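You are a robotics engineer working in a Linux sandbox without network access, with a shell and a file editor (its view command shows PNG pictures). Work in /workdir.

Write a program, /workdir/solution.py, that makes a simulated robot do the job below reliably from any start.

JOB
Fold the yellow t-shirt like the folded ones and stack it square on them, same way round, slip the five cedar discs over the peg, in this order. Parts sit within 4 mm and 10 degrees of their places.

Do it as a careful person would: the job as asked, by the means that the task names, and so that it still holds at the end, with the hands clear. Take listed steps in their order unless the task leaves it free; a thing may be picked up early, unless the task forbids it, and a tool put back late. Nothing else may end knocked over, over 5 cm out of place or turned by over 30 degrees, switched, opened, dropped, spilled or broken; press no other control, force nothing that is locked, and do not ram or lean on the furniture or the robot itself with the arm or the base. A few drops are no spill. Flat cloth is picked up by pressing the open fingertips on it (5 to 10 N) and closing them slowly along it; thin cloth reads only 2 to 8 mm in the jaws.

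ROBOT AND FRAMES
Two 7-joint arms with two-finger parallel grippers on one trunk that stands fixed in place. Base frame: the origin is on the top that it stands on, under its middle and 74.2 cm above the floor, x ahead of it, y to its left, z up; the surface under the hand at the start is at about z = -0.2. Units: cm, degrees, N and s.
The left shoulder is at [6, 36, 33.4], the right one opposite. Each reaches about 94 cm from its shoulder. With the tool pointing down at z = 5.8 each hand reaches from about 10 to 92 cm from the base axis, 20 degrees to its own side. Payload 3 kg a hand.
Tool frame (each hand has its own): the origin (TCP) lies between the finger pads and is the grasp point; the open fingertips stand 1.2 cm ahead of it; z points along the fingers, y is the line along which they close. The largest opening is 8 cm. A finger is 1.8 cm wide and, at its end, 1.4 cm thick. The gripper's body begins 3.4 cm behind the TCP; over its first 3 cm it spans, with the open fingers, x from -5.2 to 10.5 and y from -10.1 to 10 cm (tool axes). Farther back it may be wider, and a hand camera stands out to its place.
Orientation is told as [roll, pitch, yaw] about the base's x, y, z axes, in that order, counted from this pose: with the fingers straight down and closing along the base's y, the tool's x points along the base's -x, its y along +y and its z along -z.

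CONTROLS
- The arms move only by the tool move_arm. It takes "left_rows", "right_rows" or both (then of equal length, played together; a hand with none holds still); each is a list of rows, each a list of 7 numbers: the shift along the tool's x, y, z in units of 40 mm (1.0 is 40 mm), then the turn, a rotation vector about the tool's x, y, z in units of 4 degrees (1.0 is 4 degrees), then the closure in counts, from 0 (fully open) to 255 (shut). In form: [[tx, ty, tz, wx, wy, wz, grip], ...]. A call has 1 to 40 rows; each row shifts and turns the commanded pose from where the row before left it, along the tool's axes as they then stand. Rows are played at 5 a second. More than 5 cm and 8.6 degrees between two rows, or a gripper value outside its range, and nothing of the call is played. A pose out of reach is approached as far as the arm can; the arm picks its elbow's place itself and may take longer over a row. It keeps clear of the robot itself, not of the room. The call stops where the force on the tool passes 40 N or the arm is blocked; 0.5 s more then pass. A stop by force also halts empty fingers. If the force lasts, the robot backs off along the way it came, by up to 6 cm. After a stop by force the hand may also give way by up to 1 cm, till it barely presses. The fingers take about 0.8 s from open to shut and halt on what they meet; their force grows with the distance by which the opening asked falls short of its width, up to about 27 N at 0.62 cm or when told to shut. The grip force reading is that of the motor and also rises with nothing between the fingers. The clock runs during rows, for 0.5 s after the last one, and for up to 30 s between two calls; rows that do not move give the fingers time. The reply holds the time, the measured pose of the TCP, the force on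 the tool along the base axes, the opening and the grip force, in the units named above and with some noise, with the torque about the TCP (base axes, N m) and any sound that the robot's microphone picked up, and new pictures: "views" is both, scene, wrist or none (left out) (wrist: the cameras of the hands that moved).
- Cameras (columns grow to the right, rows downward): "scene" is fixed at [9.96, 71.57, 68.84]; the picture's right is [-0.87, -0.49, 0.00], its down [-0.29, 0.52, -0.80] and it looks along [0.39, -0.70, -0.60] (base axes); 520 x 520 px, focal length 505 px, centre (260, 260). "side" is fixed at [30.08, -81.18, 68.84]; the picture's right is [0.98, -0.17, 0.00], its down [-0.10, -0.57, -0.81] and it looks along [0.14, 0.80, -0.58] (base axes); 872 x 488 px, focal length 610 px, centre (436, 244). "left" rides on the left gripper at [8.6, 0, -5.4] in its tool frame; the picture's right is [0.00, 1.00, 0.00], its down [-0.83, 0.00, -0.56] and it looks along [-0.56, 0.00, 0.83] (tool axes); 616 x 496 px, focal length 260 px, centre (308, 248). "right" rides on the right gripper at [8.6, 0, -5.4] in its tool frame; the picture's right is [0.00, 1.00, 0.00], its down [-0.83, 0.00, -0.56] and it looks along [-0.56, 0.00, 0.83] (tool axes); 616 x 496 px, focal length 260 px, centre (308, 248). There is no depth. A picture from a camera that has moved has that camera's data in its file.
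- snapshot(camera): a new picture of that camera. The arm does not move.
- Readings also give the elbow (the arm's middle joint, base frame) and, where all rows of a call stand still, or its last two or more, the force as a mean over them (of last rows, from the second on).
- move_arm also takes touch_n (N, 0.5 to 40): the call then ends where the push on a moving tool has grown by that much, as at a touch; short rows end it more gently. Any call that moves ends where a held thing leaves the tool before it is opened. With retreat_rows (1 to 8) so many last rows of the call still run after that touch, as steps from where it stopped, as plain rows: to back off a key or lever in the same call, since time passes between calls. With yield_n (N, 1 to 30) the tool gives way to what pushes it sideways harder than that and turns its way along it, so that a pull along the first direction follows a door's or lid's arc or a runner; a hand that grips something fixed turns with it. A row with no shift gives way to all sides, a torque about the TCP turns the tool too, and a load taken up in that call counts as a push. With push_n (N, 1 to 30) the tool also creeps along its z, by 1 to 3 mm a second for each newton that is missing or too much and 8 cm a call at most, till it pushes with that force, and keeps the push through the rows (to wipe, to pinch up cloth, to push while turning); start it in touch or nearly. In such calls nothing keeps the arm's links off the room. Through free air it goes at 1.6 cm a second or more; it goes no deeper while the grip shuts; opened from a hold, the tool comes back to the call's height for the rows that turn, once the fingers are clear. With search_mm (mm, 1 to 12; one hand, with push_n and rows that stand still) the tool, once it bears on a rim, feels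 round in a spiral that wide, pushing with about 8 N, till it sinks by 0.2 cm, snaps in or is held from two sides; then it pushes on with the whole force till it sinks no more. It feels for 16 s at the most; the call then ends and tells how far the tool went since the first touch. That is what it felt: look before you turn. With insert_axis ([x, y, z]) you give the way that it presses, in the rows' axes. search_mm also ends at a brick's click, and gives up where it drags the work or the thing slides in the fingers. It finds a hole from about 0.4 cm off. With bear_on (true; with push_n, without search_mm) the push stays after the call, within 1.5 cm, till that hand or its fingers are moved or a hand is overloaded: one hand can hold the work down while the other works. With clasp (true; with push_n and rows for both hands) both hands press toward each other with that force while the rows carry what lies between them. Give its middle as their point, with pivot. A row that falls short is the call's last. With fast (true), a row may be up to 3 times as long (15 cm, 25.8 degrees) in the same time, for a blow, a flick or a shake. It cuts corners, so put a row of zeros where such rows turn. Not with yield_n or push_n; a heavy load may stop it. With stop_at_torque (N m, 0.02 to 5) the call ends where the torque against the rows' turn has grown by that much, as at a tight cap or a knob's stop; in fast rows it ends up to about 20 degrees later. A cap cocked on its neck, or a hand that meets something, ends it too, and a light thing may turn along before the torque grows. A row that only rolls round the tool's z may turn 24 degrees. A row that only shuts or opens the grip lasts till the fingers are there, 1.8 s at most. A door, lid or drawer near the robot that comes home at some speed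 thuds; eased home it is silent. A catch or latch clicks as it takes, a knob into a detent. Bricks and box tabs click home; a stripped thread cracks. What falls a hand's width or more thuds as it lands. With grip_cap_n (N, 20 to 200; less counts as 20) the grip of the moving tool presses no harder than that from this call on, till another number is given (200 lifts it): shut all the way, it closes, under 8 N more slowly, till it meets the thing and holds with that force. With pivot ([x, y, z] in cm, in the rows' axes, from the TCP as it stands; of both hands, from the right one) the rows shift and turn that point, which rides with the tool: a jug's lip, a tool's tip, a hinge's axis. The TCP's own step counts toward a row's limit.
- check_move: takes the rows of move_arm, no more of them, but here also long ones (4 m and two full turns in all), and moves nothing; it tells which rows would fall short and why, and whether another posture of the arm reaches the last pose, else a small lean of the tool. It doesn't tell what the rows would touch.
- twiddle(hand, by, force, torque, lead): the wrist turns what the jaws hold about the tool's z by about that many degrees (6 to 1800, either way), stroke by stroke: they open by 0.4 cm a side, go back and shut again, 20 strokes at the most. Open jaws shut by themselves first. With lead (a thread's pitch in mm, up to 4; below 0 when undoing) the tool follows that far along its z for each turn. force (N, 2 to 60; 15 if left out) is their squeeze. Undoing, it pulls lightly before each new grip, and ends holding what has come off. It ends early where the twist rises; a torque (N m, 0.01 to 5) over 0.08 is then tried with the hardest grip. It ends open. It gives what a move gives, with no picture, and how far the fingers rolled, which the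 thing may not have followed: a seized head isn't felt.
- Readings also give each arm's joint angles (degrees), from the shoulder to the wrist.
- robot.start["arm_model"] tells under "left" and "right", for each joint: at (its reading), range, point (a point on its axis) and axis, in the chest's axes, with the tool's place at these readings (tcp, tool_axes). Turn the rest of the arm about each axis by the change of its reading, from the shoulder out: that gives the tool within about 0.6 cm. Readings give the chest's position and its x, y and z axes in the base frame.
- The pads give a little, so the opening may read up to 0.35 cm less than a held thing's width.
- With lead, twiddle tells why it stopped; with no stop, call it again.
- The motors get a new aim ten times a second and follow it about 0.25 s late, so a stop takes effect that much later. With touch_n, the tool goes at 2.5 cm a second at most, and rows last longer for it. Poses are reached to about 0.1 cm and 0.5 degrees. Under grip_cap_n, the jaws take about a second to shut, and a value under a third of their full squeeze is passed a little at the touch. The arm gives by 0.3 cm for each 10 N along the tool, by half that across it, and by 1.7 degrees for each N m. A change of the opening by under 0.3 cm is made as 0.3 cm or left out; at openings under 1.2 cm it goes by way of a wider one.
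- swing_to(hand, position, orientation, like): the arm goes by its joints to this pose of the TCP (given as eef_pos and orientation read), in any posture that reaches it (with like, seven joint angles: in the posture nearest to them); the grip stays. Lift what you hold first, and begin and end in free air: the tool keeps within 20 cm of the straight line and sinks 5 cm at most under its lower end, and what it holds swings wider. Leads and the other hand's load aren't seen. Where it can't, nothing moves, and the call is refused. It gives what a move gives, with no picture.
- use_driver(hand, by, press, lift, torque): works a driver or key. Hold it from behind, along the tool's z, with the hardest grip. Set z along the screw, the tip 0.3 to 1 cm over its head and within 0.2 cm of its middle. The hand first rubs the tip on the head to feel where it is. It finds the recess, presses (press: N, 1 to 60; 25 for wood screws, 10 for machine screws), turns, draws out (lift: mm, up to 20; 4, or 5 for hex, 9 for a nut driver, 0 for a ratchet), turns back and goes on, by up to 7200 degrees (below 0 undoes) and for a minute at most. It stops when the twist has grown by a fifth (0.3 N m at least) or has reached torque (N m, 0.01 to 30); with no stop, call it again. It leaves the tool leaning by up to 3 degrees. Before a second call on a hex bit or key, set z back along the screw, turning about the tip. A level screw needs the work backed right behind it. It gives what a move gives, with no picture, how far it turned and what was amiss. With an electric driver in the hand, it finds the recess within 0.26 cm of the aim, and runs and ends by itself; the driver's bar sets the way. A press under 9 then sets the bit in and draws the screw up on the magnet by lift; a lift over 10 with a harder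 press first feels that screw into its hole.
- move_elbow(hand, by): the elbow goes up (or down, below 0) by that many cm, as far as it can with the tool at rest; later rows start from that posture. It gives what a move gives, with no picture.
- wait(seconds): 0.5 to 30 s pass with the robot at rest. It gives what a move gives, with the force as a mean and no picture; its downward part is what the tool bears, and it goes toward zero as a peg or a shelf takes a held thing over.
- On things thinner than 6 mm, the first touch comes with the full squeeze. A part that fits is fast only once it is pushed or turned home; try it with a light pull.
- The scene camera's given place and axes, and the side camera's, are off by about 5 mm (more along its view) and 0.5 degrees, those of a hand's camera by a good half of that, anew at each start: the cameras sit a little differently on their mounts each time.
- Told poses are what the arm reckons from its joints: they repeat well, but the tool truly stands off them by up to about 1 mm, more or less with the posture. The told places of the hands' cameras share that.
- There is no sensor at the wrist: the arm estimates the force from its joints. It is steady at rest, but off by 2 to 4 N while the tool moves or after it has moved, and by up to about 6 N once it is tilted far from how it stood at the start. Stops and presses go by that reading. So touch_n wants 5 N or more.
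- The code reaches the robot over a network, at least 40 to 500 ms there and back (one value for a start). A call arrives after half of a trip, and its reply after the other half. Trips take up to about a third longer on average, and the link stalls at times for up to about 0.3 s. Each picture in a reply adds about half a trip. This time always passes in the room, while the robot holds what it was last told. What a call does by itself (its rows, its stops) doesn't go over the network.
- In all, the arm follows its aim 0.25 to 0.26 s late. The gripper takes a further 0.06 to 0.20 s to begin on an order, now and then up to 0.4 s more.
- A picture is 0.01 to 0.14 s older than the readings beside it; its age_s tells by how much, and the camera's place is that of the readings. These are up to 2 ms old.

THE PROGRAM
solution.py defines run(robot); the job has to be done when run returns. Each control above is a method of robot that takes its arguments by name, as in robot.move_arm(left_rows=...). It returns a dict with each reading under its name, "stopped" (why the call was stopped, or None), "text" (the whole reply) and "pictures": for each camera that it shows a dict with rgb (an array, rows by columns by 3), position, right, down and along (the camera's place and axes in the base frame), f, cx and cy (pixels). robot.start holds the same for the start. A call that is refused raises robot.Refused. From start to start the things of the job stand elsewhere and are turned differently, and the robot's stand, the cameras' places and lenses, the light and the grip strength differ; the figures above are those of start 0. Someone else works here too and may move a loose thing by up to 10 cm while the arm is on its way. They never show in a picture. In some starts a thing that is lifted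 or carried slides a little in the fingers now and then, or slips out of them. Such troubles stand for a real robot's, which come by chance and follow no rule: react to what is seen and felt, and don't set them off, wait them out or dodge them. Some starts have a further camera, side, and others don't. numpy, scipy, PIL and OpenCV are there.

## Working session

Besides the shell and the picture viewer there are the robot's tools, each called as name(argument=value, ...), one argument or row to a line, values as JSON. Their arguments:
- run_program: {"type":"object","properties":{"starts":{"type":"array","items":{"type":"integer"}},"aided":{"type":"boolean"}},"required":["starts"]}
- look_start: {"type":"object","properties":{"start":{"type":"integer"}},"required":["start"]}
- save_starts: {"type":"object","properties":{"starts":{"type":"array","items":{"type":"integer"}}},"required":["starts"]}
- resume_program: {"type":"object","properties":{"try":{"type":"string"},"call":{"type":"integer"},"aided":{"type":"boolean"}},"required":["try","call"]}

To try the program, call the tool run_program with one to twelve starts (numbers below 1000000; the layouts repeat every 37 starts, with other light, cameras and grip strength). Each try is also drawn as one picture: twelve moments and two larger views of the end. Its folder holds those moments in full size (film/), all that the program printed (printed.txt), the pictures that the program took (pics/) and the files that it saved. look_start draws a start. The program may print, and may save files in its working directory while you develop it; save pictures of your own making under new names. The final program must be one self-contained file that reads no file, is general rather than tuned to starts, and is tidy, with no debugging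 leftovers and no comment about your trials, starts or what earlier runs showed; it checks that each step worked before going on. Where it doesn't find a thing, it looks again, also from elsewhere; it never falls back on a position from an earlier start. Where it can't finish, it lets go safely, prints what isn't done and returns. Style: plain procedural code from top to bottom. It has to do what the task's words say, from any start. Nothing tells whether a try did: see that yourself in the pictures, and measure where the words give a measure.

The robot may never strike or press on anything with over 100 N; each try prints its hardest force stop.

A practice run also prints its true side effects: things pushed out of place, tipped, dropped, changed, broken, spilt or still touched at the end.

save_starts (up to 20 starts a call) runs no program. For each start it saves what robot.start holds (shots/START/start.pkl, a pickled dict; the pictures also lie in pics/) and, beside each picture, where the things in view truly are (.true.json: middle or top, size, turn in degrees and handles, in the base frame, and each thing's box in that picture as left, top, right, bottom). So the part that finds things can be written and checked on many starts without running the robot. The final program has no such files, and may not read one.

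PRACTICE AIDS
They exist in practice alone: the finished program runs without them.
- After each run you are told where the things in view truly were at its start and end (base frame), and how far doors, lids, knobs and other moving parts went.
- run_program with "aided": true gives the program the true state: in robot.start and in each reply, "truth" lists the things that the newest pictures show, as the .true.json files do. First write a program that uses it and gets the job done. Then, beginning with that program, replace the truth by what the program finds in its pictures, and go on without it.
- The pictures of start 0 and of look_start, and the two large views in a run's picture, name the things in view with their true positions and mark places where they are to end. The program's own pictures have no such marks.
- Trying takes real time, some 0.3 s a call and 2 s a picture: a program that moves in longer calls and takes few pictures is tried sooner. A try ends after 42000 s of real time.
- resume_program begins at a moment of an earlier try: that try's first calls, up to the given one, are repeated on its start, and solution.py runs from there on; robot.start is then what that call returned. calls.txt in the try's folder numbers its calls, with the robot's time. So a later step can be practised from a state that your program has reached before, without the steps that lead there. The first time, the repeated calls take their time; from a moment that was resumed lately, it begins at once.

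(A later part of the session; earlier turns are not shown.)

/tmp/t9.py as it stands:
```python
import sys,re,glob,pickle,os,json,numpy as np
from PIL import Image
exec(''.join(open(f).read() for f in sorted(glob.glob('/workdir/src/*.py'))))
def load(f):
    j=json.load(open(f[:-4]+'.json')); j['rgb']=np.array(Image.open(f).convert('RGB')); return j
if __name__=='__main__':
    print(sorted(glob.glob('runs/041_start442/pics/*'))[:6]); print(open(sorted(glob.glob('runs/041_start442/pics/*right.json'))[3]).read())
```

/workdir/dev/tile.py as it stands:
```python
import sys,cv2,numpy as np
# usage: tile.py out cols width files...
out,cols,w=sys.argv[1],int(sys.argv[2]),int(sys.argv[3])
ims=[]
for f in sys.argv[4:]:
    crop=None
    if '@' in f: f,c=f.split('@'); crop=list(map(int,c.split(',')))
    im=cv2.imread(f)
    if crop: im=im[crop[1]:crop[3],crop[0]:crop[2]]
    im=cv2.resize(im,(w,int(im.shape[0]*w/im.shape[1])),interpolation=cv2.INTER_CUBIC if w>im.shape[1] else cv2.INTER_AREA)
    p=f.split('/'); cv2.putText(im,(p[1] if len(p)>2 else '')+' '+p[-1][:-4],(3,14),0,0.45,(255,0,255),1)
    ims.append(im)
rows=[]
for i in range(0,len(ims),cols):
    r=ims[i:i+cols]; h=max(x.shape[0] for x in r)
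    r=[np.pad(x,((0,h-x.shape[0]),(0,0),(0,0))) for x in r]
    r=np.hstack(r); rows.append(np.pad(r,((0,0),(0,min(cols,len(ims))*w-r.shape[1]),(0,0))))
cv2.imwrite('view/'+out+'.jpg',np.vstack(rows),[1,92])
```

run_program(
  starts=[462,469,470,471,472,473,474,475,476,477,478,479],
)

```text
start 462: the program ran to its end; ended at 804 s after 365 calls; force stops 1, the hardest at 40 N; side effects: none; picture: runs/046_start462/film.png
truly, at the start (base frame, cm): yellow t-shirt middle [46.8, -40.6, 2.3], its own corners (two of the hem, then the upper outer ends) [[43.7, -41.9, 0.1], [46.3, -42.4, -0.6], [53.1, -48.8, -0.7], [43.5, -30.7, -0.6]], the middle of its top edge [51.1, -38.6, -0.6], 21% lying open; cedar disc middle [21.2, -3.3, 0.8], turned 81.0 degrees; cedar disc middle [22.3, 3.2, 0.8], turned 81.0 degrees; cedar disc middle [21.0, 9.6, 0.8], turned 46.0 degrees; cedar disc middle [24.4, 16.3, 0.8], turned 81.0 degrees; cedar disc middle [23.2, 23.7, 0.8], turned -21.0 degrees; folded green t-shirt middle [51.4, 10.2, 3.2], turned 82.0 degrees; folded blue t-shirt middle [51.6, 11.0, 1.0], turned 79.0 degrees; orange towel middle [62.5, 36.1, 1.7], its own corners [[64.2, 44.0, -0.3], [52.5, 35.8, 0.7], [70.6, 29.7, -0.5], [60.2, 42.6, 4.6]], 24% lying open; washing board middle [47.4, 11.4, 4.0], turned 81.0 degrees
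truly, at the end (base frame, cm): yellow t-shirt middle [53.9, 9.6, 5.9], its own corners (two of the hem, then the upper outer ends) [[46.4, 7.5, 4.9], [47.9, 14.0, 5.0], [49.0, 7.3, 6.1], [48.1, 14.7, 5.3]], the middle of its top edge [42.8, 10.7, 4.9], 25% lying open; cedar disc middle [33.1, 13.8, 0.8], turned 145.0 degrees; cedar disc middle [33.1, 13.8, 2.4], turned 152.0 degrees; cedar disc middle [33.2, 13.7, 4.0], turned 114.0 degrees; cedar disc middle [33.1, 13.8, 5.6], turned 151.0 degrees; cedar disc middle [33.2, 13.6, 7.2], turned 37.0 degrees; folded green t-shirt middle [51.4, 10.2, 3.2], turned 82.0 degrees; washing board middle [47.4, 11.4, 4.0], turned 81.0 degrees; folded blue t-shirt middle [51.6, 11.0, 1.0], turned 79.0 degrees; cedar board middle [23.4, 10.1, -0.4], turned 81.0 degrees; orange towel middle [62.5, 36.1, 1.7], its own corners [[64.2, 44.0, -0.3], [52.5, 35.8, 0.7], [70.6, 29.7, -0.5], [60.2, 42.6, 4.6]], 24% lying open

start 469: the program ran to its end; ended at 1677 s after 672 calls; force stops 0; side effects: none; picture: runs/046_start469/film.png
truly, at the start (base frame, cm): yellow t-shirt middle [52.3, -33.7, 2.2], its own corners (two of the hem, then the upper outer ends) [[49.7, -35.9, 0.0], [52.4, -35.6, -0.7], [60.8, -39.7, -0.7], [46.3, -25.3, -0.6]], the middle of its top edge [55.8, -30.5, -0.6], 21% lying open; cedar disc middle [21.9, -1.6, 0.8], turned 113.0 degrees; cedar disc middle [22.8, 5.2, 0.8], turned 92.0 degrees; cedar disc middle [22.6, 11.8, 0.8], turned 92.0 degrees; cedar disc middle [19.1, 18.1, 0.7], turned -18.0 degrees; cedar disc middle [22.1, 25.0, 0.8], turned 92.0 degrees; folded green t-shirt middle [50.0, 17.9, 3.1], turned 93.0 degrees; folded blue t-shirt middle [50.0, 18.7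, 1.0], turned 91.0 degrees; washing board middle [45.9, 18.2, 4.0], turned 92.0 degrees; orange towel middle [55.7, 45.5, 1.7], its own corners [[55.7, 53.5, -0.3], [46.0, 43.2, 0.7], [64.9, 40.8, -0.5], [52.1, 51.4, 4.5]], 24% lying open
truly, at the end (base frame, cm): yellow t-shirt middle [50.6, 17.8, 5.8], its own corners (two of the hem, then the upper outer ends) [[44.9, 17.0, 4.3], [46.5, 21.7, 4.6], [44.4, 14.2, 5.9], [46.7, 17.9, 6.2]], the middle of its top edge [39.5, 18.6, 4.6], 25% lying open; cedar disc middle [31.6, 18.0, 0.8], turned -177.0 degrees; cedar disc middle [31.7, 18.0, 2.4], turned 152.0 degrees; cedar disc middle [31.6, 18.1, 4.0], turned 153.0 degrees; cedar disc middle [31.7, 18.2, 5.6], turned -145.0 degrees; cedar disc middle [31.6, 18.1, 7.2], turned 155.0 degrees; folded green t-shirt middle [50.2, 18.1, 3.1], turned 93.0 degrees; washing board middle [46.1, 18.5, 4.0], turned 92.0 degrees; folded blue t-shirt middle [50.3, 19.0, 1.0], turned 90.0 degrees; cedar board middle [22.6, 11.8, -0.4], turned 92.0 degrees; orange towel middle [55.7, 45.5, 1.7], its own corners [[55.7, 53.5, -0.3], [46.0, 43.2, 0.7], [64.9, 40.8, -0.5], [52.1, 51.4, 4.5]], 24% lying open

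start 470: the program ran to its end; ended at 863 s after 374 calls; force stops 2, the hardest at 40 N; side effects: none; picture: runs/046_start470/film.png
truly, at the start (base frame, cm): yellow t-shirt middle [52.1, -58.4, 2.8], its own corners (two of the hem, then the upper outer ends) [[48.7, -57.9, 0.6], [50.7, -59.7, -0.1], [53.3, -68.7, -0.1], [54.3, -48.3, -0.1]], the middle of its top edge [56.8, -58.9, -0.1], 21% lying open; cedar disc middle [29.7, -21.1, 1.1], turned -125.0 degrees; cedar disc middle [28.8, -12.4, 1.4], turned 115.0 degrees; cedar disc middle [28.9, -4.6, 1.4], turned 81.0 degrees; cedar disc middle [26.2, 2.6, 1.1], turned -130.0 degrees; cedar disc middle [28.1, 10.5, 1.2], turned -63.0 degrees; folded green t-shirt middle [57.0, -4.0, 3.7], turned 82.0 degrees; folded blue t-shirt middle [57.2, -3.2, 1.6], turned 80.0 degrees; washing board middle [53.0, -2.9, 4.6], turned 81.0 degrees; cedar board middle [28.9, -4.6, 0.2], turned 81.0 degrees
truly, at the end (base frame, cm): yellow t-shirt middle [57.6, -3.9, 6.2], its own corners (two of the hem, then the upper outer ends) [[47.6, -5.4, 5.1], [51.7, -0.3, 6.3], [52.0, -6.1, 6.5], [54.7, -0.8, 6.6]], the middle of its top edge [46.3, -2.0, 4.9], 26% lying open; cedar disc middle [38.8, -0.5, 1.4], turned -39.0 degrees; cedar disc middle [38.7, -0.5, 3.0], turned -175.0 degrees; cedar disc middle [38.8, -0.5, 4.6], turned 160.0 degrees; cedar disc middle [38.7, -0.5, 6.2], turned -69.0 degrees; cedar disc middle [38.8, -0.4, 7.8], turned 19.0 degrees; folded green t-shirt middle [57.0, -4.0, 3.7], turned 82.0 degrees; washing board middle [53.1, -2.8, 4.6], turned 81.0 degrees; folded blue t-shirt middle [57.3, -3.1, 1.6], turned 79.0 degrees; cedar board middle [28.9, -4.7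, 0.2], turned 81.0 degrees; orange towel middle [68.0, 21.9, 2.2], its own corners [[69.6, 29.8, 0.2], [58.0, 21.6, 1.2], [76.1, 15.5, 0.0], [65.6, 28.4, 5.1]], 24% lying open

start 471: the program ran to its end; ended at 1234 s after 466 calls; force stops 2, the hardest at 54 N; side effects: none; picture: runs/046_start471/film.png
truly, at the start (base frame, cm): yellow t-shirt middle [50.2, -40.6, 2.7], its own corners (two of the hem, then the upper outer ends) [[47.2, -42.1, 0.5], [49.8, -42.5, -0.2], [56.9, -48.6, -0.2], [46.5, -31.0, -0.2]], the middle of its top edge [54.4, -38.5, -0.1], 21% lying open; cedar disc middle [23.0, -2.0, 1.3], turned 86.0 degrees; cedar disc middle [23.5, 4.6, 1.3], turned 86.0 degrees; cedar disc middle [25.4, 11.8, 1.3], turned -44.0 degrees; cedar disc middle [27.1, 19.0, 1.3], turned 14.0 degrees; cedar disc middle [25.3, 27.4, 1.2], turned -4.0 degrees; folded green t-shirt middle [51.9, 14.0, 3.6], turned 87.0 degrees; folded blue t-shirt middle [52.0, 14.9, 1.5], turned 84.0 degrees; washing board middle [47.8, 14.8, 4.5], turned 86.0 degrees; orange towel middle [60.8, 40.8, 2.2], its own corners [[61.7, 48.8, 0.2], [50.8, 39.7, 1.2], [69.4, 35.1, 0.0], [57.8, 47.1, 5.0]], 24% lying open
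truly, at the end (base frame, cm): yellow t-shirt middle [53.2, 14.5, 6.1], its own corners (two of the hem, then the upper outer ends) [[43.1, 7.8, 4.8], [44.6, 17.9, 5.3], [47.9, 10.7, 6.0], [49.9, 16.1, 6.5]], the middle of its top edge [42.3, 16.6, 4.8], 25% lying open; cedar disc middle [33.5, 15.8, 1.3], turned 122.0 degrees; cedar disc middle [33.5, 15.8, 2.9], turned 155.0 degrees; cedar disc middle [33.4, 15.9, 4.5], turned 24.0 degrees; cedar disc middle [33.5, 15.9, 6.1], turned 85.0 degrees; cedar disc middle [33.5, 15.8, 7.7], turned 63.0 degrees; folded green t-shirt middle [51.9, 14.0, 3.6], turned 87.0 degrees; washing board middle [47.9, 14.8, 4.5], turned 86.0 degrees; folded blue t-shirt middle [52.1, 14.8, 1.5], turned 84.0 degrees; cedar board middle [24.2, 11.1, 0.1], turned 86.0 degrees; orange towel middle [60.8, 40.8, 2.2], its own corners [[61.7, 48.8, 0.2], [50.8, 39.7, 1.2], [69.4, 35.1, 0.0], [57.8, 47.1, 5.0]], 24% lying open

start 472: the program ran to its end; ended at 2044 s after 650 calls; force stops 2, the hardest at 64 N; side effects: none; picture: runs/046_start472/film.png
truly, at the start (base frame, cm): yellow t-shirt middle [38.6, -65.0, 2.8], its own corners (two of the hem, then the upper outer ends) [[35.2, -65.6, 0.5], [37.7, -66.7, -0.2], [42.9, -74.5, -0.2], [37.5, -54.7, -0.1]], the middle of its top edge [43.2, -64.0, -0.1], 21% lying open; cedar disc middle [13.7, -15.6, 1.3], turned 79.0 degrees; cedar disc middle [15.0, -9.1, 1.3], turned 79.0 degrees; cedar disc middle [16.9, -1.5, 1.3], turned 9.0 degrees; cedar disc middle [20.2, 3.8, 1.3], turned -19.0 degrees; cedar disc middle [18.7, 10.3, 1.3], turned 79.0 degrees; folded green t-shirt middle [44.2, -2.9, 3.6], turned 80.0 degrees; folded blue t-shirt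 middle [44.5, -2.1, 1.5], turned 78.0 degrees; washing board middle [40.3, -1.7, 4.5], turned 79.0 degrees; orange towel middle [56.1, 22.6, 2.2], its own corners [[57.9, 30.5, 0.2], [46.1, 22.7, 1.2], [64.0, 16.0, 0.0], [53.9, 29.2, 5.1]], 24% lying open
truly, at the end (base frame, cm): yellow t-shirt middle [35.8, -47.7, 1.5], its own corners (two of the hem, then the upper outer ends) [[31.2, -70.6, -0.1], [38.3, -53.9, 1.1], [39.0, -36.6, -0.2], [26.4, -39.7, 1.5]], the middle of its top edge [37.7, -30.0, -0.1], 38% lying open; cedar disc middle [13.7, -15.6, 1.3], turned 79.0 degrees; cedar disc middle [13.8, -9.4, 1.3], turned 80.0 degrees; cedar disc middle [16.9, -1.5, 1.3], turned 9.0 degrees; cedar disc middle [21.0, 3.2, 1.1], turned -12.0 degrees; cedar disc middle [18.7, 10.3, 1.3], turned 79.0 degrees
Not done: the shirt isn't folded and stacked squarely.
Not done: not all five discs are on the peg.

start 473: the program ran to its end; ended at 2104 s after 705 calls; force stops 4, the hardest at 56 N; side effects: none; picture: runs/046_start473/film.png
truly, at the start (base frame, cm): yellow t-shirt middle [26.1, -35.5, 2.1], its own corners (two of the hem, then the upper outer ends) [[22.8, -34.6, -0.1], [24.5, -36.6, -0.8], [25.8, -45.9, -0.9], [29.7, -25.8, -0.8]], the middle of its top edge [30.6, -36.7, -0.8], 21% lying open; cedar disc middle [21.2, 11.8, 0.6], turned -153.0 degrees; cedar disc middle [28.6, 17.3, 0.6], turned -179.0 degrees; cedar disc middle [27.6, 27.6, 0.3], turned -45.0 degrees; cedar disc middle [35.3, 30.2, 0.6], turned -71.0 degrees; cedar disc middle [37.7, 37.9, 0.5], turned 153.0 degrees; folded green t-shirt middle [55.9, 13.8, 3.0], turned 61.0 degrees; folded blue t-shirt middle [56.4, 14.5, 0.8], turned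 58.0 degrees; washing board middle [52.6, 16.3, 3.8], turned 60.0 degrees; cedar board middle [29.6, 23.5, -0.6], turned 60.0 degrees; orange towel middle [75.6, 34.0, 1.5], its own corners [[80.0, 40.8, -0.5], [66.2, 37.3, 0.5], [80.9, 25.1, -0.7], [75.8, 40.9, 4.4]], 24% lying open
truly, at the end (base frame, cm): yellow t-shirt middle [56.9, 13.5, 5.5], its own corners (two of the hem, then the upper outer ends) [[48.2, 16.2, 4.6], [51.1, 19.3, 5.4], [51.9, 12.3, 6.2], [54.3, 20.5, 5.8]], the middle of its top edge [48.1, 20.0, 4.2], 25% lying open; cedar disc middle [40.2, 23.6, 0.6], turned -95.0 degrees; cedar disc middle [40.1, 23.7, 2.2], turned -122.0 degrees; cedar disc middle [40.2, 23.6, 3.8], turned 16.0 degrees; cedar disc middle [40.2, 23.6, 5.4], turned -17.0 degrees; cedar disc middle [40.2, 23.6, 7.0], turned -150.0 degrees; folded green t-shirt middle [55.9, 13.8, 3.0], turned 61.0 degrees; washing board middle [52.7, 16.3, 3.8], turned 60.0 degrees; folded blue t-shirt middle [56.4, 14.5, 0.8], turned 58.0 degrees; cedar board middle [29.6, 23.5, -0.6], turned 60.0 degrees; orange towel middle [75.6, 34.0, 1.5], its own corners [[80.0, 40.8, -0.5], [66.2, 37.3, 0.5], [80.9, 25.1, -0.7], [75.8, 40.9, 4.4]], 24% lying open

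start 474: the program ran to its end; ended at 770 s after 330 calls; force stops 0; side effects: none; picture: runs/046_start474/film.png
truly, at the start (base frame, cm): yellow t-shirt middle [59.1, -47.6, 2.4], its own corners (two of the hem, then the upper outer ends) [[55.7, -48.2, 0.2], [58.1, -49.3, -0.5], [63.3, -57.2, -0.5], [58.1, -37.3, -0.4]], the middle of its top edge [63.7, -46.7, -0.4], 22% lying open; cedar disc middle [20.4, -10.0, 0.7], turned 71.0 degrees; cedar disc middle [23.5, -2.4, 1.0], turned 96.0 degrees; cedar disc middle [22.8, 4.2, 1.0], turned 96.0 degrees; cedar disc middle [19.7, 10.4, 1.0], turned 43.0 degrees; cedar disc middle [21.3, 21.3, 0.7], turned -135.0 degrees; folded green t-shirt middle [49.7, 12.1, 3.3], turned 97.0 degrees; folded blue t-shirt middle [49.7, 12.9, 1.2], turned 95.0 degrees; washing board middle [45.6, 12.1, 4.2], turned 96.0 degrees; orange towel middle [53.6, 40.0, 1.9], its own corners [[53.1, 48.0, -0.1], [44.0, 37.1, 0.9], [63.1, 35.9, -0.3], [49.6, 45.6, 4.7]], 24% lying open
truly, at the end (base frame, cm): yellow t-shirt middle [51.0, 12.4, 5.9], its own corners (two of the hem, then the upper outer ends) [[45.0, 9.5, 4.9], [43.8, 12.8, 4.9], [46.9, 7.4, 5.5], [44.9, 15.9, 6.1]], the middle of its top edge [39.7, 12.9, 4.5], 26% lying open; cedar disc middle [31.1, 10.8, 2.6], turned 138.0 degrees; cedar disc middle [31.1, 10.8, 1.0], turned 170.0 degrees; cedar disc middle [31.1, 10.7, 4.2], turned 174.0 degrees; cedar disc middle [31.1, 10.9, 5.8], turned 122.0 degrees; cedar disc middle [31.1, 10.9, 7.4], turned -58.0 degrees; folded green t-shirt middle [49.6, 12.1, 3.3], turned 97.0 degrees; washing board middle [45.5, 12.2, 4.2], turned 96.0 degrees; folded blue t-shirt middle [49.6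, 13.0, 1.2], turned 94.0 degrees; cedar board middle [22.8, 4.2, -0.2], turned 96.0 degrees; orange towel middle [53.6, 40.0, 1.9], its own corners [[53.1, 48.0, -0.1], [44.0, 37.1, 0.9], [63.1, 35.9, -0.3], [49.6, 45.6, 4.7]], 24% lying open

start 475: the program ran to its end; ended at 802 s after 318 calls; force stops 0; side effects: none; picture: runs/046_start475/film.png
truly, at the start (base frame, cm): yellow t-shirt middle [47.7, -43.6, 2.4], its own corners (two of the hem, then the upper outer ends) [[44.3, -43.8, 0.2], [46.6, -45.2, -0.5], [50.8, -53.6, -0.5], [48.0, -33.3, -0.5]], the middle of its top edge [52.4, -43.3, -0.5], 21% lying open; cedar disc middle [21.2, -3.9, 1.0], turned 81.0 degrees; cedar disc middle [24.6, 1.7, 1.0], turned -9.0 degrees; cedar disc middle [19.3, 8.3, 0.7], turned -34.0 degrees; cedar disc middle [24.4, 15.6, 1.0], turned 81.0 degrees; cedar disc middle [27.5, 23.0, 1.0], turned -63.0 degrees; folded green t-shirt middle [51.4, 9.6, 3.3], turned 82.0 degrees; orange towel middle [62.5, 35.5, 1.9], its own corners [[64.1, 43.4, -0.1], [52.5, 35.3, 0.8], [70.6, 29.1, -0.3], [60.1, 42.0, 4.7]], 24% lying open; folded blue t-shirt middle [51.6, 10.4, 1.2], turned 79.0 degrees; washing board middle [47.4, 10.8, 4.2], turned 81.0 degrees
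truly, at the end (base frame, cm): yellow t-shirt middle [53.5, 8.7, 5.8], its own corners (two of the hem, then the upper outer ends) [[45.6, 7.8, 5.5], [45.4, 12.5, 4.8], [49.0, 7.5, 5.2], [49.9, 14.1, 6.4]], the middle of its top edge [43.1, 12.1, 4.5], 24% lying open; cedar disc middle [33.2, 13.1, 1.0], turned 151.0 degrees; cedar disc middle [33.2, 13.2, 2.6], turned 54.0 degrees; cedar disc middle [33.2, 13.0, 4.2], turned 31.0 degrees; cedar disc middle [33.2, 13.1, 5.8], turned 144.0 degrees; cedar disc middle [33.2, 13.1, 7.4], turned -38.0 degrees; folded green t-shirt middle [51.4, 9.6, 3.3], turned 82.0 degrees; washing board middle [47.4, 10.8, 4.2], turned 81.0 degrees; folded blue t-shirt middle [51.6, 10.4, 1.2], turned 79.0 degrees; cedar board middle [23.4, 9.1, -0.2], turned 81.0 degrees; orange towel middle [62.5, 35.5, 1.9], its own corners [[64.1, 43.4, -0.1], [52.5, 35.3, 0.8], [70.6, 29.1, -0.3], [60.1, 42.0, 4.7]], 24% lying open

start 476: the program ran to its end; ended at 1161 s after 438 calls; force stops 0; side effects: none; picture: runs/046_start476/film.png
truly, at the start (base frame, cm): yellow t-shirt middle [55.2, -56.3, 2.1], its own corners (two of the hem, then the upper outer ends) [[52.3, -58.1, -0.1], [55.0, -58.2, -0.8], [62.7, -63.6, -0.8], [50.6, -47.1, -0.8]], the middle of its top edge [59.2, -53.8, -0.8], 22% lying open; cedar disc middle [25.8, -19.7, 0.4], turned -82.0 degrees; cedar disc middle [29.3, -8.1, 0.7], turned 179.0 degrees; cedar disc middle [28.1, -3.0, 0.7], turned 88.0 degrees; cedar disc middle [25.1, 4.3, 0.5], turned 32.0 degrees; cedar disc middle [27.0, 11.8, 0.7], turned -178.0 degrees; folded green t-shirt middle [55.9, 0.8, 3.0], turned 89.0 degrees; folded blue t-shirt middle [56.0, 1.7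, 0.9], turned 86.0 degrees; washing board middle [51.8, 1.5, 3.9], turned 88.0 degrees; orange towel middle [63.8, 27.9, 1.6], its own corners [[64.5, 35.9, -0.4], [53.9, 26.4, 0.5], [72.6, 22.5, -0.6], [60.7, 34.1, 4.4]], 24% lying open; cedar board middle [28.1, -3.0, -0.5], turned 88.0 degrees
truly, at the end (base frame, cm): yellow t-shirt middle [56.7, 0.7, 5.6], its own corners (two of the hem, then the upper outer ends) [[49.7, -2.3, 5.1], [47.4, 1.9, 4.3], [52.3, -4.7, 5.6], [56.0, 2.5, 7.2]], the middle of its top edge [46.4, 1.6, 4.5], 24% lying open; cedar disc middle [37.4, 2.0, 0.7], turned -41.0 degrees; cedar disc middle [37.4, 2.1, 2.3], turned -99.0 degrees; cedar disc middle [37.3, 1.9, 3.9], turned 146.0 degrees; cedar disc middle [37.3, 2.0, 5.5], turned 118.0 degrees; cedar disc middle [37.3, 2.1, 7.1], turned -100.0 degrees; folded green t-shirt middle [55.9, 0.8, 3.0], turned 89.0 degrees; washing board middle [51.8, 1.4, 3.9], turned 88.0 degrees; folded blue t-shirt middle [56.0, 1.6, 0.9], turned 86.0 degrees; cedar board middle [28.1, -2.8, -0.5], turned 88.0 degrees; orange towel middle [63.8, 27.9, 1.6], its own corners [[64.5, 35.9, -0.4], [53.9, 26.4, 0.5], [72.6, 22.5, -0.6], [60.7, 34.1, 4.4]], 24% lying open

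start 477: the program ran to its end; ended at 1278 s after 488 calls; force stops 0; side effects: none; picture: runs/046_start477/film.png
truly, at the start (base frame, cm): yellow t-shirt middle [58.4, -26.4, 2.4], its own corners (two of the hem, then the upper outer ends) [[55.3, -27.6, 0.2], [57.8, -28.2, -0.5], [64.5, -34.8, -0.5], [55.4, -16.4, -0.5]], the middle of its top edge [62.7, -24.5, -0.4], 21% lying open; cedar disc middle [29.1, 6.8, 1.0], turned 94.0 degrees; cedar disc middle [25.1, 13.3, 0.7], turned 57.0 degrees; cedar disc middle [26.6, 22.5, 1.0], turned 117.0 degrees; cedar disc middle [25.3, 29.4, 1.0], turned 72.0 degrees; cedar disc middle [28.3, 35.7, 1.0], turned 11.0 degrees; folded green t-shirt middle [55.5, 26.7, 3.3], turned 95.0 degrees; folded blue t-shirt middle [55.5, 27.6, 1.2], turned 92.0 degrees; washing board middle [51.4, 27.0, 4.2], turned 94.0 degrees; orange towel middle [60.5, 54.5, 1.9], its own corners [[60.3, 62.5, -0.1], [50.8, 52.0, 0.9], [69.8, 50.0, -0.3], [56.7, 60.3, 4.7]], 24% lying open; cedar board middle [28.3, 19.9, -0.2], turned 94.0 degrees
truly, at the end (base frame, cm): yellow t-shirt middle [55.8, 26.7, 5.8], its own corners (two of the hem, then the upper outer ends) [[47.2, 22.7, 4.5], [48.4, 30.2, 5.0], [50.1, 22.1, 6.4], [51.2, 30.4, 5.5]], the middle of its top edge [45.1, 25.1, 4.5], 25% lying open; cedar disc middle [37.0, 26.0, 1.0], turned 157.0 degrees; cedar disc middle [37.0, 26.0, 2.6], turned 126.0 degrees; cedar disc middle [37.0, 26.0, 4.2], turned 168.0 degrees; cedar disc middle [36.9, 26.1, 5.8], turned 138.0 degrees; cedar disc middle [36.9, 26.1, 7.4], turned 77.0 degrees; folded green t-shirt middle [55.5, 26.7, 3.3], turned 95.0 degrees; washing board middle [51.4, 27.0,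 4.2], turned 94.0 degrees; cedar board middle [28.5, 21.0, -0.2], turned 95.0 degrees; folded blue t-shirt middle [55.5, 27.6, 1.2], turned 92.0 degrees; orange towel middle [60.5, 54.5, 1.9], its own corners [[60.3, 62.5, -0.1], [50.8, 52.0, 0.9], [69.8, 50.0, -0.3], [56.7, 60.3, 4.7]], 24% lying open

start 478: the program ran to its end; ended at 692 s after 321 calls; force stops 0; side effects: none; picture: runs/046_start478/film.png
truly, at the start (base frame, cm): yellow t-shirt middle [64.5, -30.6, 2.9], its own corners (two of the hem, then the upper outer ends) [[61.7, -32.4, 0.6], [64.3, -32.5, -0.1], [72.1, -37.7, -0.1], [59.7, -21.4, 0.0]], the middle of its top edge [68.4, -27.9, 0.0], 21% lying open; cedar disc middle [25.5, -4.9, 1.4], turned 76.0 degrees; cedar disc middle [23.4, 2.8, 1.4], turned 171.0 degrees; cedar disc middle [21.9, 8.7, 1.4], turned -93.0 degrees; cedar disc middle [22.8, 16.0, 1.4], turned 104.0 degrees; cedar disc middle [18.7, 21.5, 1.4], turned 18.0 degrees; folded green t-shirt middle [49.9, 21.1, 3.7], turned 105.0 degrees; folded blue t-shirt middle [49.8, 21.9, 1.6], turned 103.0 degrees; washing board middle [45.8, 20.6, 4.6], turned 104.0 degrees; orange towel middle [49.9, 49.3, 2.3], its own corners [[48.3, 57.2, 0.3], [40.9, 45.1, 1.3], [59.9, 46.6, 0.1], [45.2, 54.3, 5.2]], 24% lying open
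truly, at the end (base frame, cm): yellow t-shirt middle [51.4, 21.6, 6.3], its own corners (two of the hem, then the upper outer ends) [[44.4, 17.2, 5.2], [42.0, 22.9, 5.3], [49.1, 18.0, 6.1], [46.0, 22.1, 7.1]], the middle of its top edge [40.7, 19.3, 5.1], 25% lying open; cedar disc middle [31.8, 17.1, 1.4], turned 146.0 degrees; cedar disc middle [31.8, 17.1, 3.0], turned -117.0 degrees; cedar disc middle [31.8, 17.0, 4.6], turned -7.0 degrees; cedar disc middle [31.8, 17.1, 6.2], turned -169.0 degrees; cedar disc middle [31.8, 17.1, 7.8], turned 94.0 degrees; folded green t-shirt middle [49.9, 21.1, 3.7], turned 105.0 degrees; washing board middle [45.8, 20.6, 4.6], turned 104.0 degrees; folded blue t-shirt middle [49.8, 21.9, 1.6], turned 103.0 degrees; cedar board middle [24.4, 9.5, 0.2], turned 104.0 degrees; orange towel middle [49.9, 49.3, 2.3], its own corners [[48.3, 57.2, 0.3], [40.9, 45.1, 1.3], [59.9, 46.6, 0.1], [45.2, 54.3, 5.2]], 24% lying open

start 479: the program ran to its end; ended at 1145 s after 489 calls; force stops 1, the hardest at 46 N; side effects: none; picture: runs/046_start479/film.png
truly, at the start (base frame, cm): yellow t-shirt middle [69.9, -46.6, 2.7], its own corners (two of the hem, then the upper outer ends) [[66.8, -48.0, 0.5], [69.4, -48.5, -0.2], [76.5, -54.7, -0.3], [66.3, -36.9, -0.2]], the middle of its top edge [74.1, -44.5, -0.2], 22% lying open; cedar disc middle [28.1, -14.3, 0.9], turned 119.0 degrees; cedar disc middle [28.8, -3.6, 1.2], turned 102.0 degrees; cedar disc middle [27.5, 2.8, 1.2], turned 102.0 degrees; cedar disc middle [26.1, 9.3, 1.2], turned 102.0 degrees; cedar disc middle [23.1, 19.1, 1.0], turned -96.0 degrees; folded green t-shirt middle [53.4, 13.4, 3.5], turned 103.0 degrees; folded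 blue t-shirt middle [53.3, 14.3, 1.4], turned 101.0 degrees; washing board middle [49.3, 13.1, 4.4], turned 102.0 degrees; cedar board middle [27.5, 2.8, 0.0], turned 102.0 degrees; orange towel middle [54.4, 41.6, 2.1], its own corners [[53.1, 49.6, 0.1], [45.2, 37.8, 1.1], [64.3, 38.5, -0.1], [49.9, 46.8, 5.0]], 24% lying open
truly, at the end (base frame, cm): yellow t-shirt middle [54.2, 14.4, 6.1], its own corners (two of the hem, then the upper outer ends) [[48.3, 11.9, 6.2], [45.9, 13.4, 5.1], [53.8, 12.0, 6.4], [46.6, 15.9, 6.3]], the middle of its top edge [43.0, 13.1, 4.7], 27% lying open; cedar disc middle [34.9, 10.6, 1.2], turned 151.0 degrees; cedar disc middle [34.8, 10.5, 2.8], turned 176.0 degrees; cedar disc middle [34.8, 10.6, 4.4], turned 167.0 degrees; cedar disc middle [34.8, 10.6, 6.0], turned 174.0 degrees; cedar disc middle [34.8, 10.6, 7.6], turned -33.0 degrees; folded green t-shirt middle [53.1, 13.7, 3.5], turned 102.0 degrees; washing board middle [49.0, 13.4, 4.4], turned 101.0 degrees; folded blue t-shirt middle [53.0, 14.6, 1.4], turned 100.0 degrees; cedar board middle [27.5, 2.8, 0.0], turned 102.0 degrees; orange towel middle [54.4, 41.6, 2.1], its own corners [[53.1, 49.6, 0.1], [45.2, 37.8, 1.1], [64.3, 38.5, -0.1], [49.9, 46.8, 5.0]], 24% lying open
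```

```bash
cd /workdir; F=""; for s in 462 469 470 471 472 473 474 475 476 477 478 479; do for f in $(ls runs/046_start$s/final*.png 2>/dev/null); do F="$F $f@0,0,300,340"; done; done; python3 dev/tile.py f46 6 300 $F; python3 dev/lg.py 046 472 473 469 | cut -c1-200
```

```text
== 472 
o03 e1.36/0 sleeves+1L c1 (83>88) r-33 
o04 e0.50/1 edge-1R c24 (138>87) r35 Rtip0.9@14 
o05 e0.36/1 edge+1R c28 (83>94) r-43 Rbent0.9@2 
o06 e0.32/1 crease-1R c40 (93>78) r33 Rlim1.2@10 Ltip0.9@14 Rtip1.3@14 
o07 fold c7 (78>78) r-14 
o08 STRIP True [16.9, 44.4] widths [16.5, 16.0, 16.3, 15.9, 16.1] dot [0.1, 10.4] fold c21 (168>80) r20 arms0.2@4 REF SWINGFAIL REF 
o09 FINAL fault 2.1 at [-0.1, 0.0] 2.0 size [22.8, 17.8] fill 0.89 None None 
o10 CUT 
o12 e0.95/1 sleeves+1L c2 (76>94) r-33 
o13 e0.66/-1 edge+1R c31 (55>86) r-37 Llim1.0@2 Lhand1.3@14 Rlim1.2@16 arms0.9@14 Ltip1.1@14 
o14 e0.67/0 edge+1R c10 (70>88) r-41 
o15 e0.51/1 crease-1R c36 (78>76) r33 Llim1.1@16 Lhand1.1@14 Ltip1.3@14 
o16 fold_second_side None 
o17 e0.27/1 edge+1R c26 (89>93) r-38 Ltip0.9@14 {l:the other arm} 
o18 e0.44/0 sleeves+1L c4 (142>89) r-32 
o19 e0.13/0 diagonal-1R c5 (96>96) r-30 
o20 e0.34/0 edge+1R c9 (136>89) r-41 
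o21 e0.75/1 
o22 e0.50/0 edge-1R c26 (146>83) r36 Rtip0.9@14 {stopped in row 13 (left hand): the force on the to} 
o23 e0.35/0 edge-1R c58 (84>82) r34 Rself0.9@1 Rbent0.0@2 Rhand0.9@7 {r:the other arm} {l:the other arm} 
o24 e0.55/0 diagonal+1R c2 (95>94) r-33 
o25 e0.32/0 diagonal+1R c2 (113>94) r-33 
o26 e1.07/0 sleeves+1L c2 (96>89) r-33 
o27 e1.23/0 sleeves+1L c3 (88>86) r-33 
o28 e1.30/0 
o30 e1.20/1 sleeves+1L c2 (84>87) r-33 {stopped in row 17 (right hand): the held thing lef} 
o32 e0.87/0 sleeves+1L c1 (77>90) r-33 
o33 e0.18/1 diagonal+1L c5 (88>89) r-30 
o34 e0.21/1 edge+1L c30 (44>74) r34 Llim1.1@16 Rbent1.3@2 
o35 e0.33/1 edge+1L c68 (78>155) r-37 Ltip0.9@14 
o36 CUT 
o44 {stopped in row 4 (right hand): the force on the to} 
o47
== 473 
o02 REF {l:the other arm} SWINGFAIL 
o04 sleeves+1L c21 (122>120) r-29 
o06 e1.44/0 sleeves+1L c48 (107>121) r-28 
o07 e1.03/0 sleeves+1L c55 (130>116) r-29 
o08 e0.39/0 edge-1L c8 (131>134) r-40 Lbent1.3@2 
o09 e0.47/0 edge-1L c4 (150>141) r-39 
o10 e0.39/1 crease+1L c37 (152>148) r29 Rtip1.2@14 {l:joint 6, 7 at its end } 
o11 fold c0 (146>146) r-14 
o12 STRIP False [16.7, 43.9] widths [16.6, 15.2, 14.0, 14.4, 14.6] dot [4.0, 11.0] stack_on_pile None 
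o13 e1.08/0 sleeves+1L c40 (128>112) r-29 Lpole1.2@14 
o14 e0.68/-1 edge-1L c6 (132>142) r-39 
o15 e0.44/0 edge-1L c26 (-50>145) r-37 Rreach0.5@4 REF 
o16 e0.64/-1 edge+1R c90 (175>142) r-31 Lpole0.3@2 Rlim1.3@16 
o17 e0.37/1 crease-1R c119 (141>91) r29 Lhand0.5@14 Rlim1.3@10 Ltip0.9@14 Rtip0.9@14 MISS[(l,5.77,1.4),(r,5.77,1.6)] 
o18 e0.45/1 crease-1R c82 (143>82) r30 Rself1.2@9 Ltip0.9@14 Rtip0.9@14 
o19 fold_second_side None 
o20 e0.61/1 diagonal-1L c46 (224>118) r-31 Lpole1.2@14 Rlim1.2@14 Rhand0.7@2 arms1.1@0 
o21 CUT 
o22 e0.94/0 sleeves+1L c57 (106>115) r-28 {r:joint 4 at its end (1 } {r:the other arm} 
o23 e0.49/0 diagonal-1L c17 (88>117) r-28 
o25 {stopped in row 4 (right hand): the force on the to} 
o26 sleeves+1L c40 (113>114) r-27 {r:joint 4 at its end (1 } 
o27 e0.66/1 edge-1L c17 (-71>141) r-39 arms1.2@0 REF {l:joint 2, 7 at its end } SWINGFAIL REF SWINGFAIL 
o28 e0.66/-1 edge-1L c4 (139>139) r-39 
o29 e0.47/0 diagonal-1L c31 (112>120) r-33 Lpole1.1@14 Rtip0.9@14 {stopped in row 6 (right hand): the force on the to} 
o30 e0.85/-1 sleeves+1L c39 (143>118) r-32 Lpole1.1@2 Rbent0.8@2 {r:joint 4 at its end (1 } 
o31 e0.39/-1 diagonal-1R c17 (92>107) r-26 
o32 e0.82/-1 edge-1L c6 (-27>136) r-40 {stopped in row 4 (right hand): the force on the to} {stopped in row 5 (right hand): the force on the to} 
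o33 e0.42/1 crease+1L c24 (138>127) r33 Rtip0.9@14 
o34 fold c1 (127>127) r-14 
o35 STRIP True [16.4, 43.9] widths [15.7, 15.6, 15.8, 15.9, 15.9] dot [1.4, 10.7] fold c4 (36>60) r20 Rbent1.3@2 
o36 FINAL fault 1.6 at [-0.1, 0.5] 2.5 size [22.9, 18.2] fill 0.87 None None
== 469 
o03 e1.06/0 sleeves+1L c0 (135>104) r-33 
o04 e0.18/0 diagonal-1R c2 (79>110) r-33 
o05 e0.84/0 sleeves+1L c1 (74>110) r-33 
o06 e0.20/0 diagonal-1R c2 (87>111) r-33 
o07 e0.68/0 edge+1L c20 (-35>96) r38 Rhand1.0@2 Rtip0.9@14 
o08 e0.81/0 sleeves+1L c1 (143>113) r-33 
o09 e0.24/1 edge+1L c0 (60>94) r41 
o10 e0.34/1 crease-1L c10 (94>114) r-36 
o11 fold c2 (114>114) r14 
o12 STRIP True [15.9, 45.0] widths [15.7, 15.7, 15.8, 15.2, 15.1] dot [1.7, 10.0] fold c5 (24>93) r20 Rbent1.3@2 
o13 FINAL fault 2.6 at [0.2, 0.3] 1.0 size [22.5, 17.9] fill 0.89 None None 
o14 CUT 
o16 e1.16/-1 sleeves+1L c0 (94>104) r-33 
o17 e0.33/0 edge-1R c1 (69>102) r41 
o18 e0.27/1 crease+1R c24 (109>81) r-35 Llim1.2@8 
o19 fold c0 (83>83) r14 
o20 STRIP True [16.1, 44.3] widths [15.5, 15.7, 15.4, 14.9, 14.5] dot [-1.2, 12.3] fold c22 (172>91) r21 Lpole1.2@2 arms0.3@4 
o21 FINAL fault 1.8 at [-0.5, -0.3] -8.5 size [23.0, 17.9] fill 0.87 None None REF {the right tool went since the first touch: [0.25, } {the right tool went since the first touch: [-0.01,} {the right 
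```

View /workdir/view/f46.jpg

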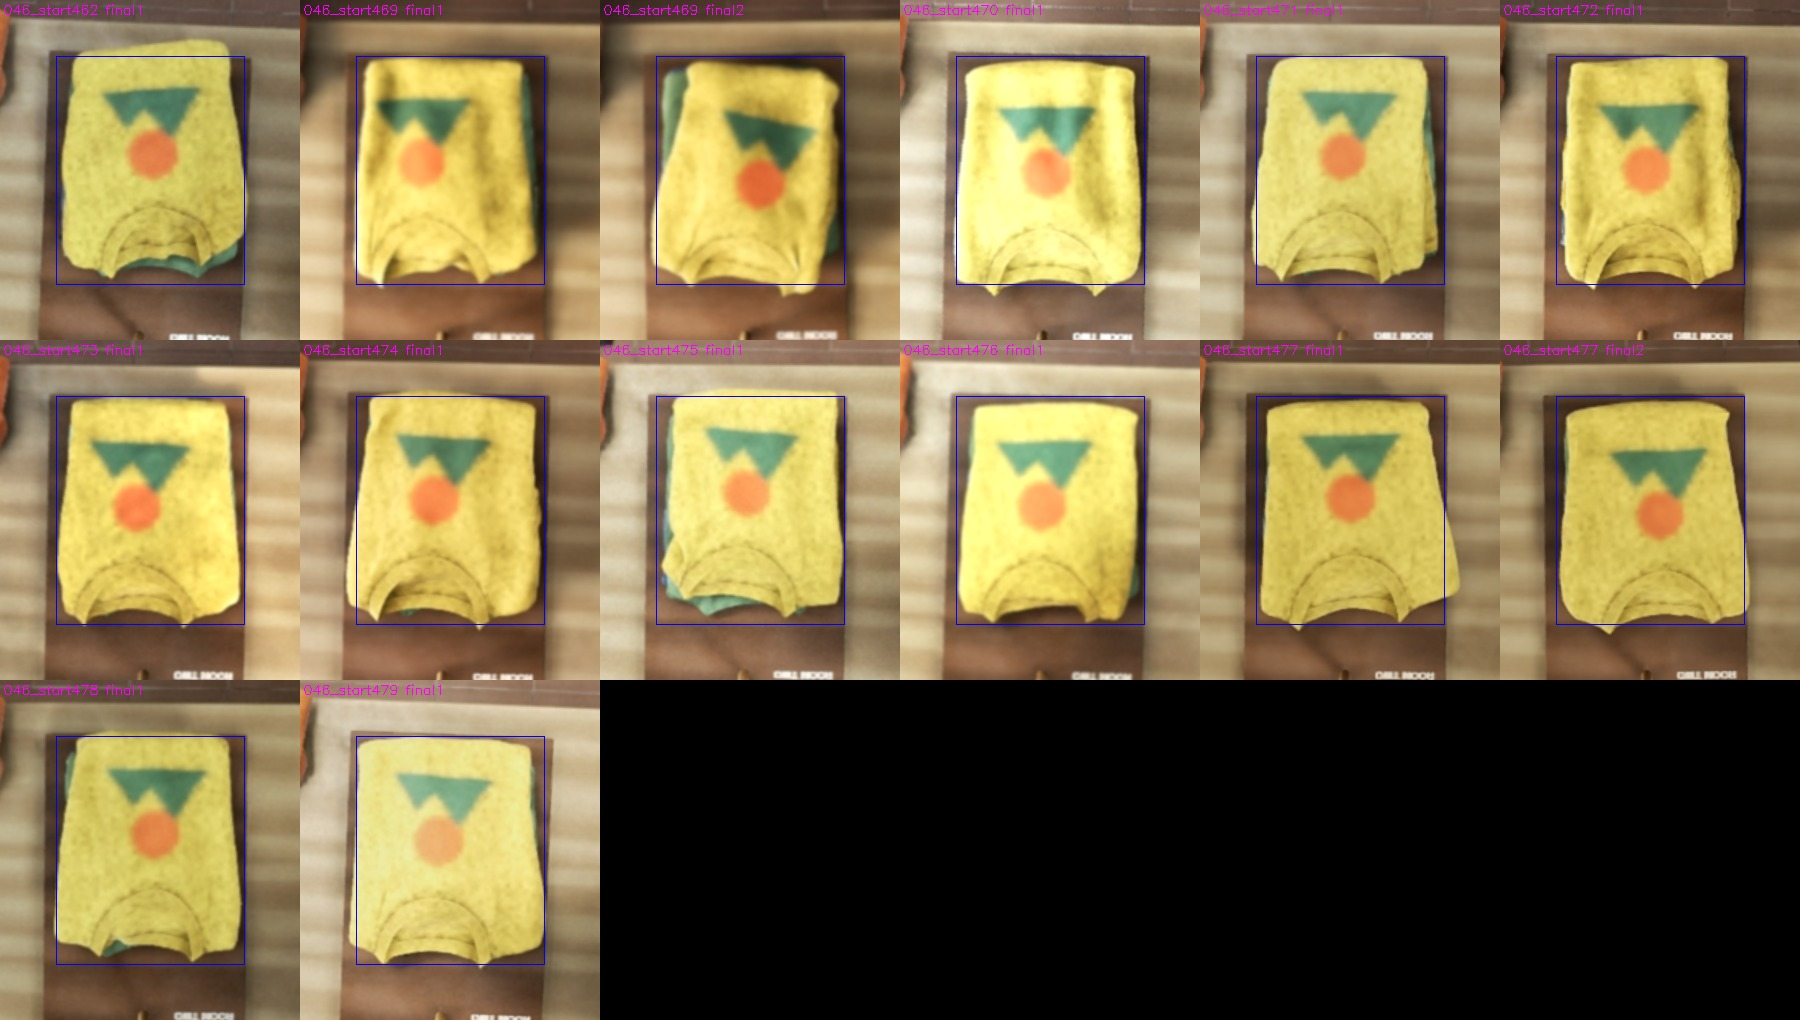

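```bash
cd /workdir; cat /tmp/t25.py | head -30; python3 /tmp/t25.py 'runs/04[56]_*'; P=runs/046_start472; python3 dev/tile.py a472 6 300 $(for i in $(seq 12 47); do echo $P/o$i.png; done)
```

```text
exec(open('/tmp/t9.py').read().split("if __name__")[0])
src=open('/workdir/src/5_shirt.py').read(); i=src.index('def fault_on_pile'); exec(src[i:src.index('def persisting')].replace('return max(abs(edges)','return (abs(edges)'))
for d in sorted(glob.glob('runs/%s_start*'%sys.argv[1])):
    world.update(pickle.load(open(d+'/world.pkl','rb'))); txt=open(d+'/log.txt').read()
    for n in re.findall(r'look o(\d+)[^\n]*\n[^\n]*FINAL widths',txt):
        pic,t=pickle.load(open(d+'/o%s.pkl'%n,'rb')); over_pile=lambda:pic
        print(d[7:].replace('_start',':'),n,' '.join('%.1f'%v for v in np.atleast_1d(fault_on_pile())),end=' | ')
```

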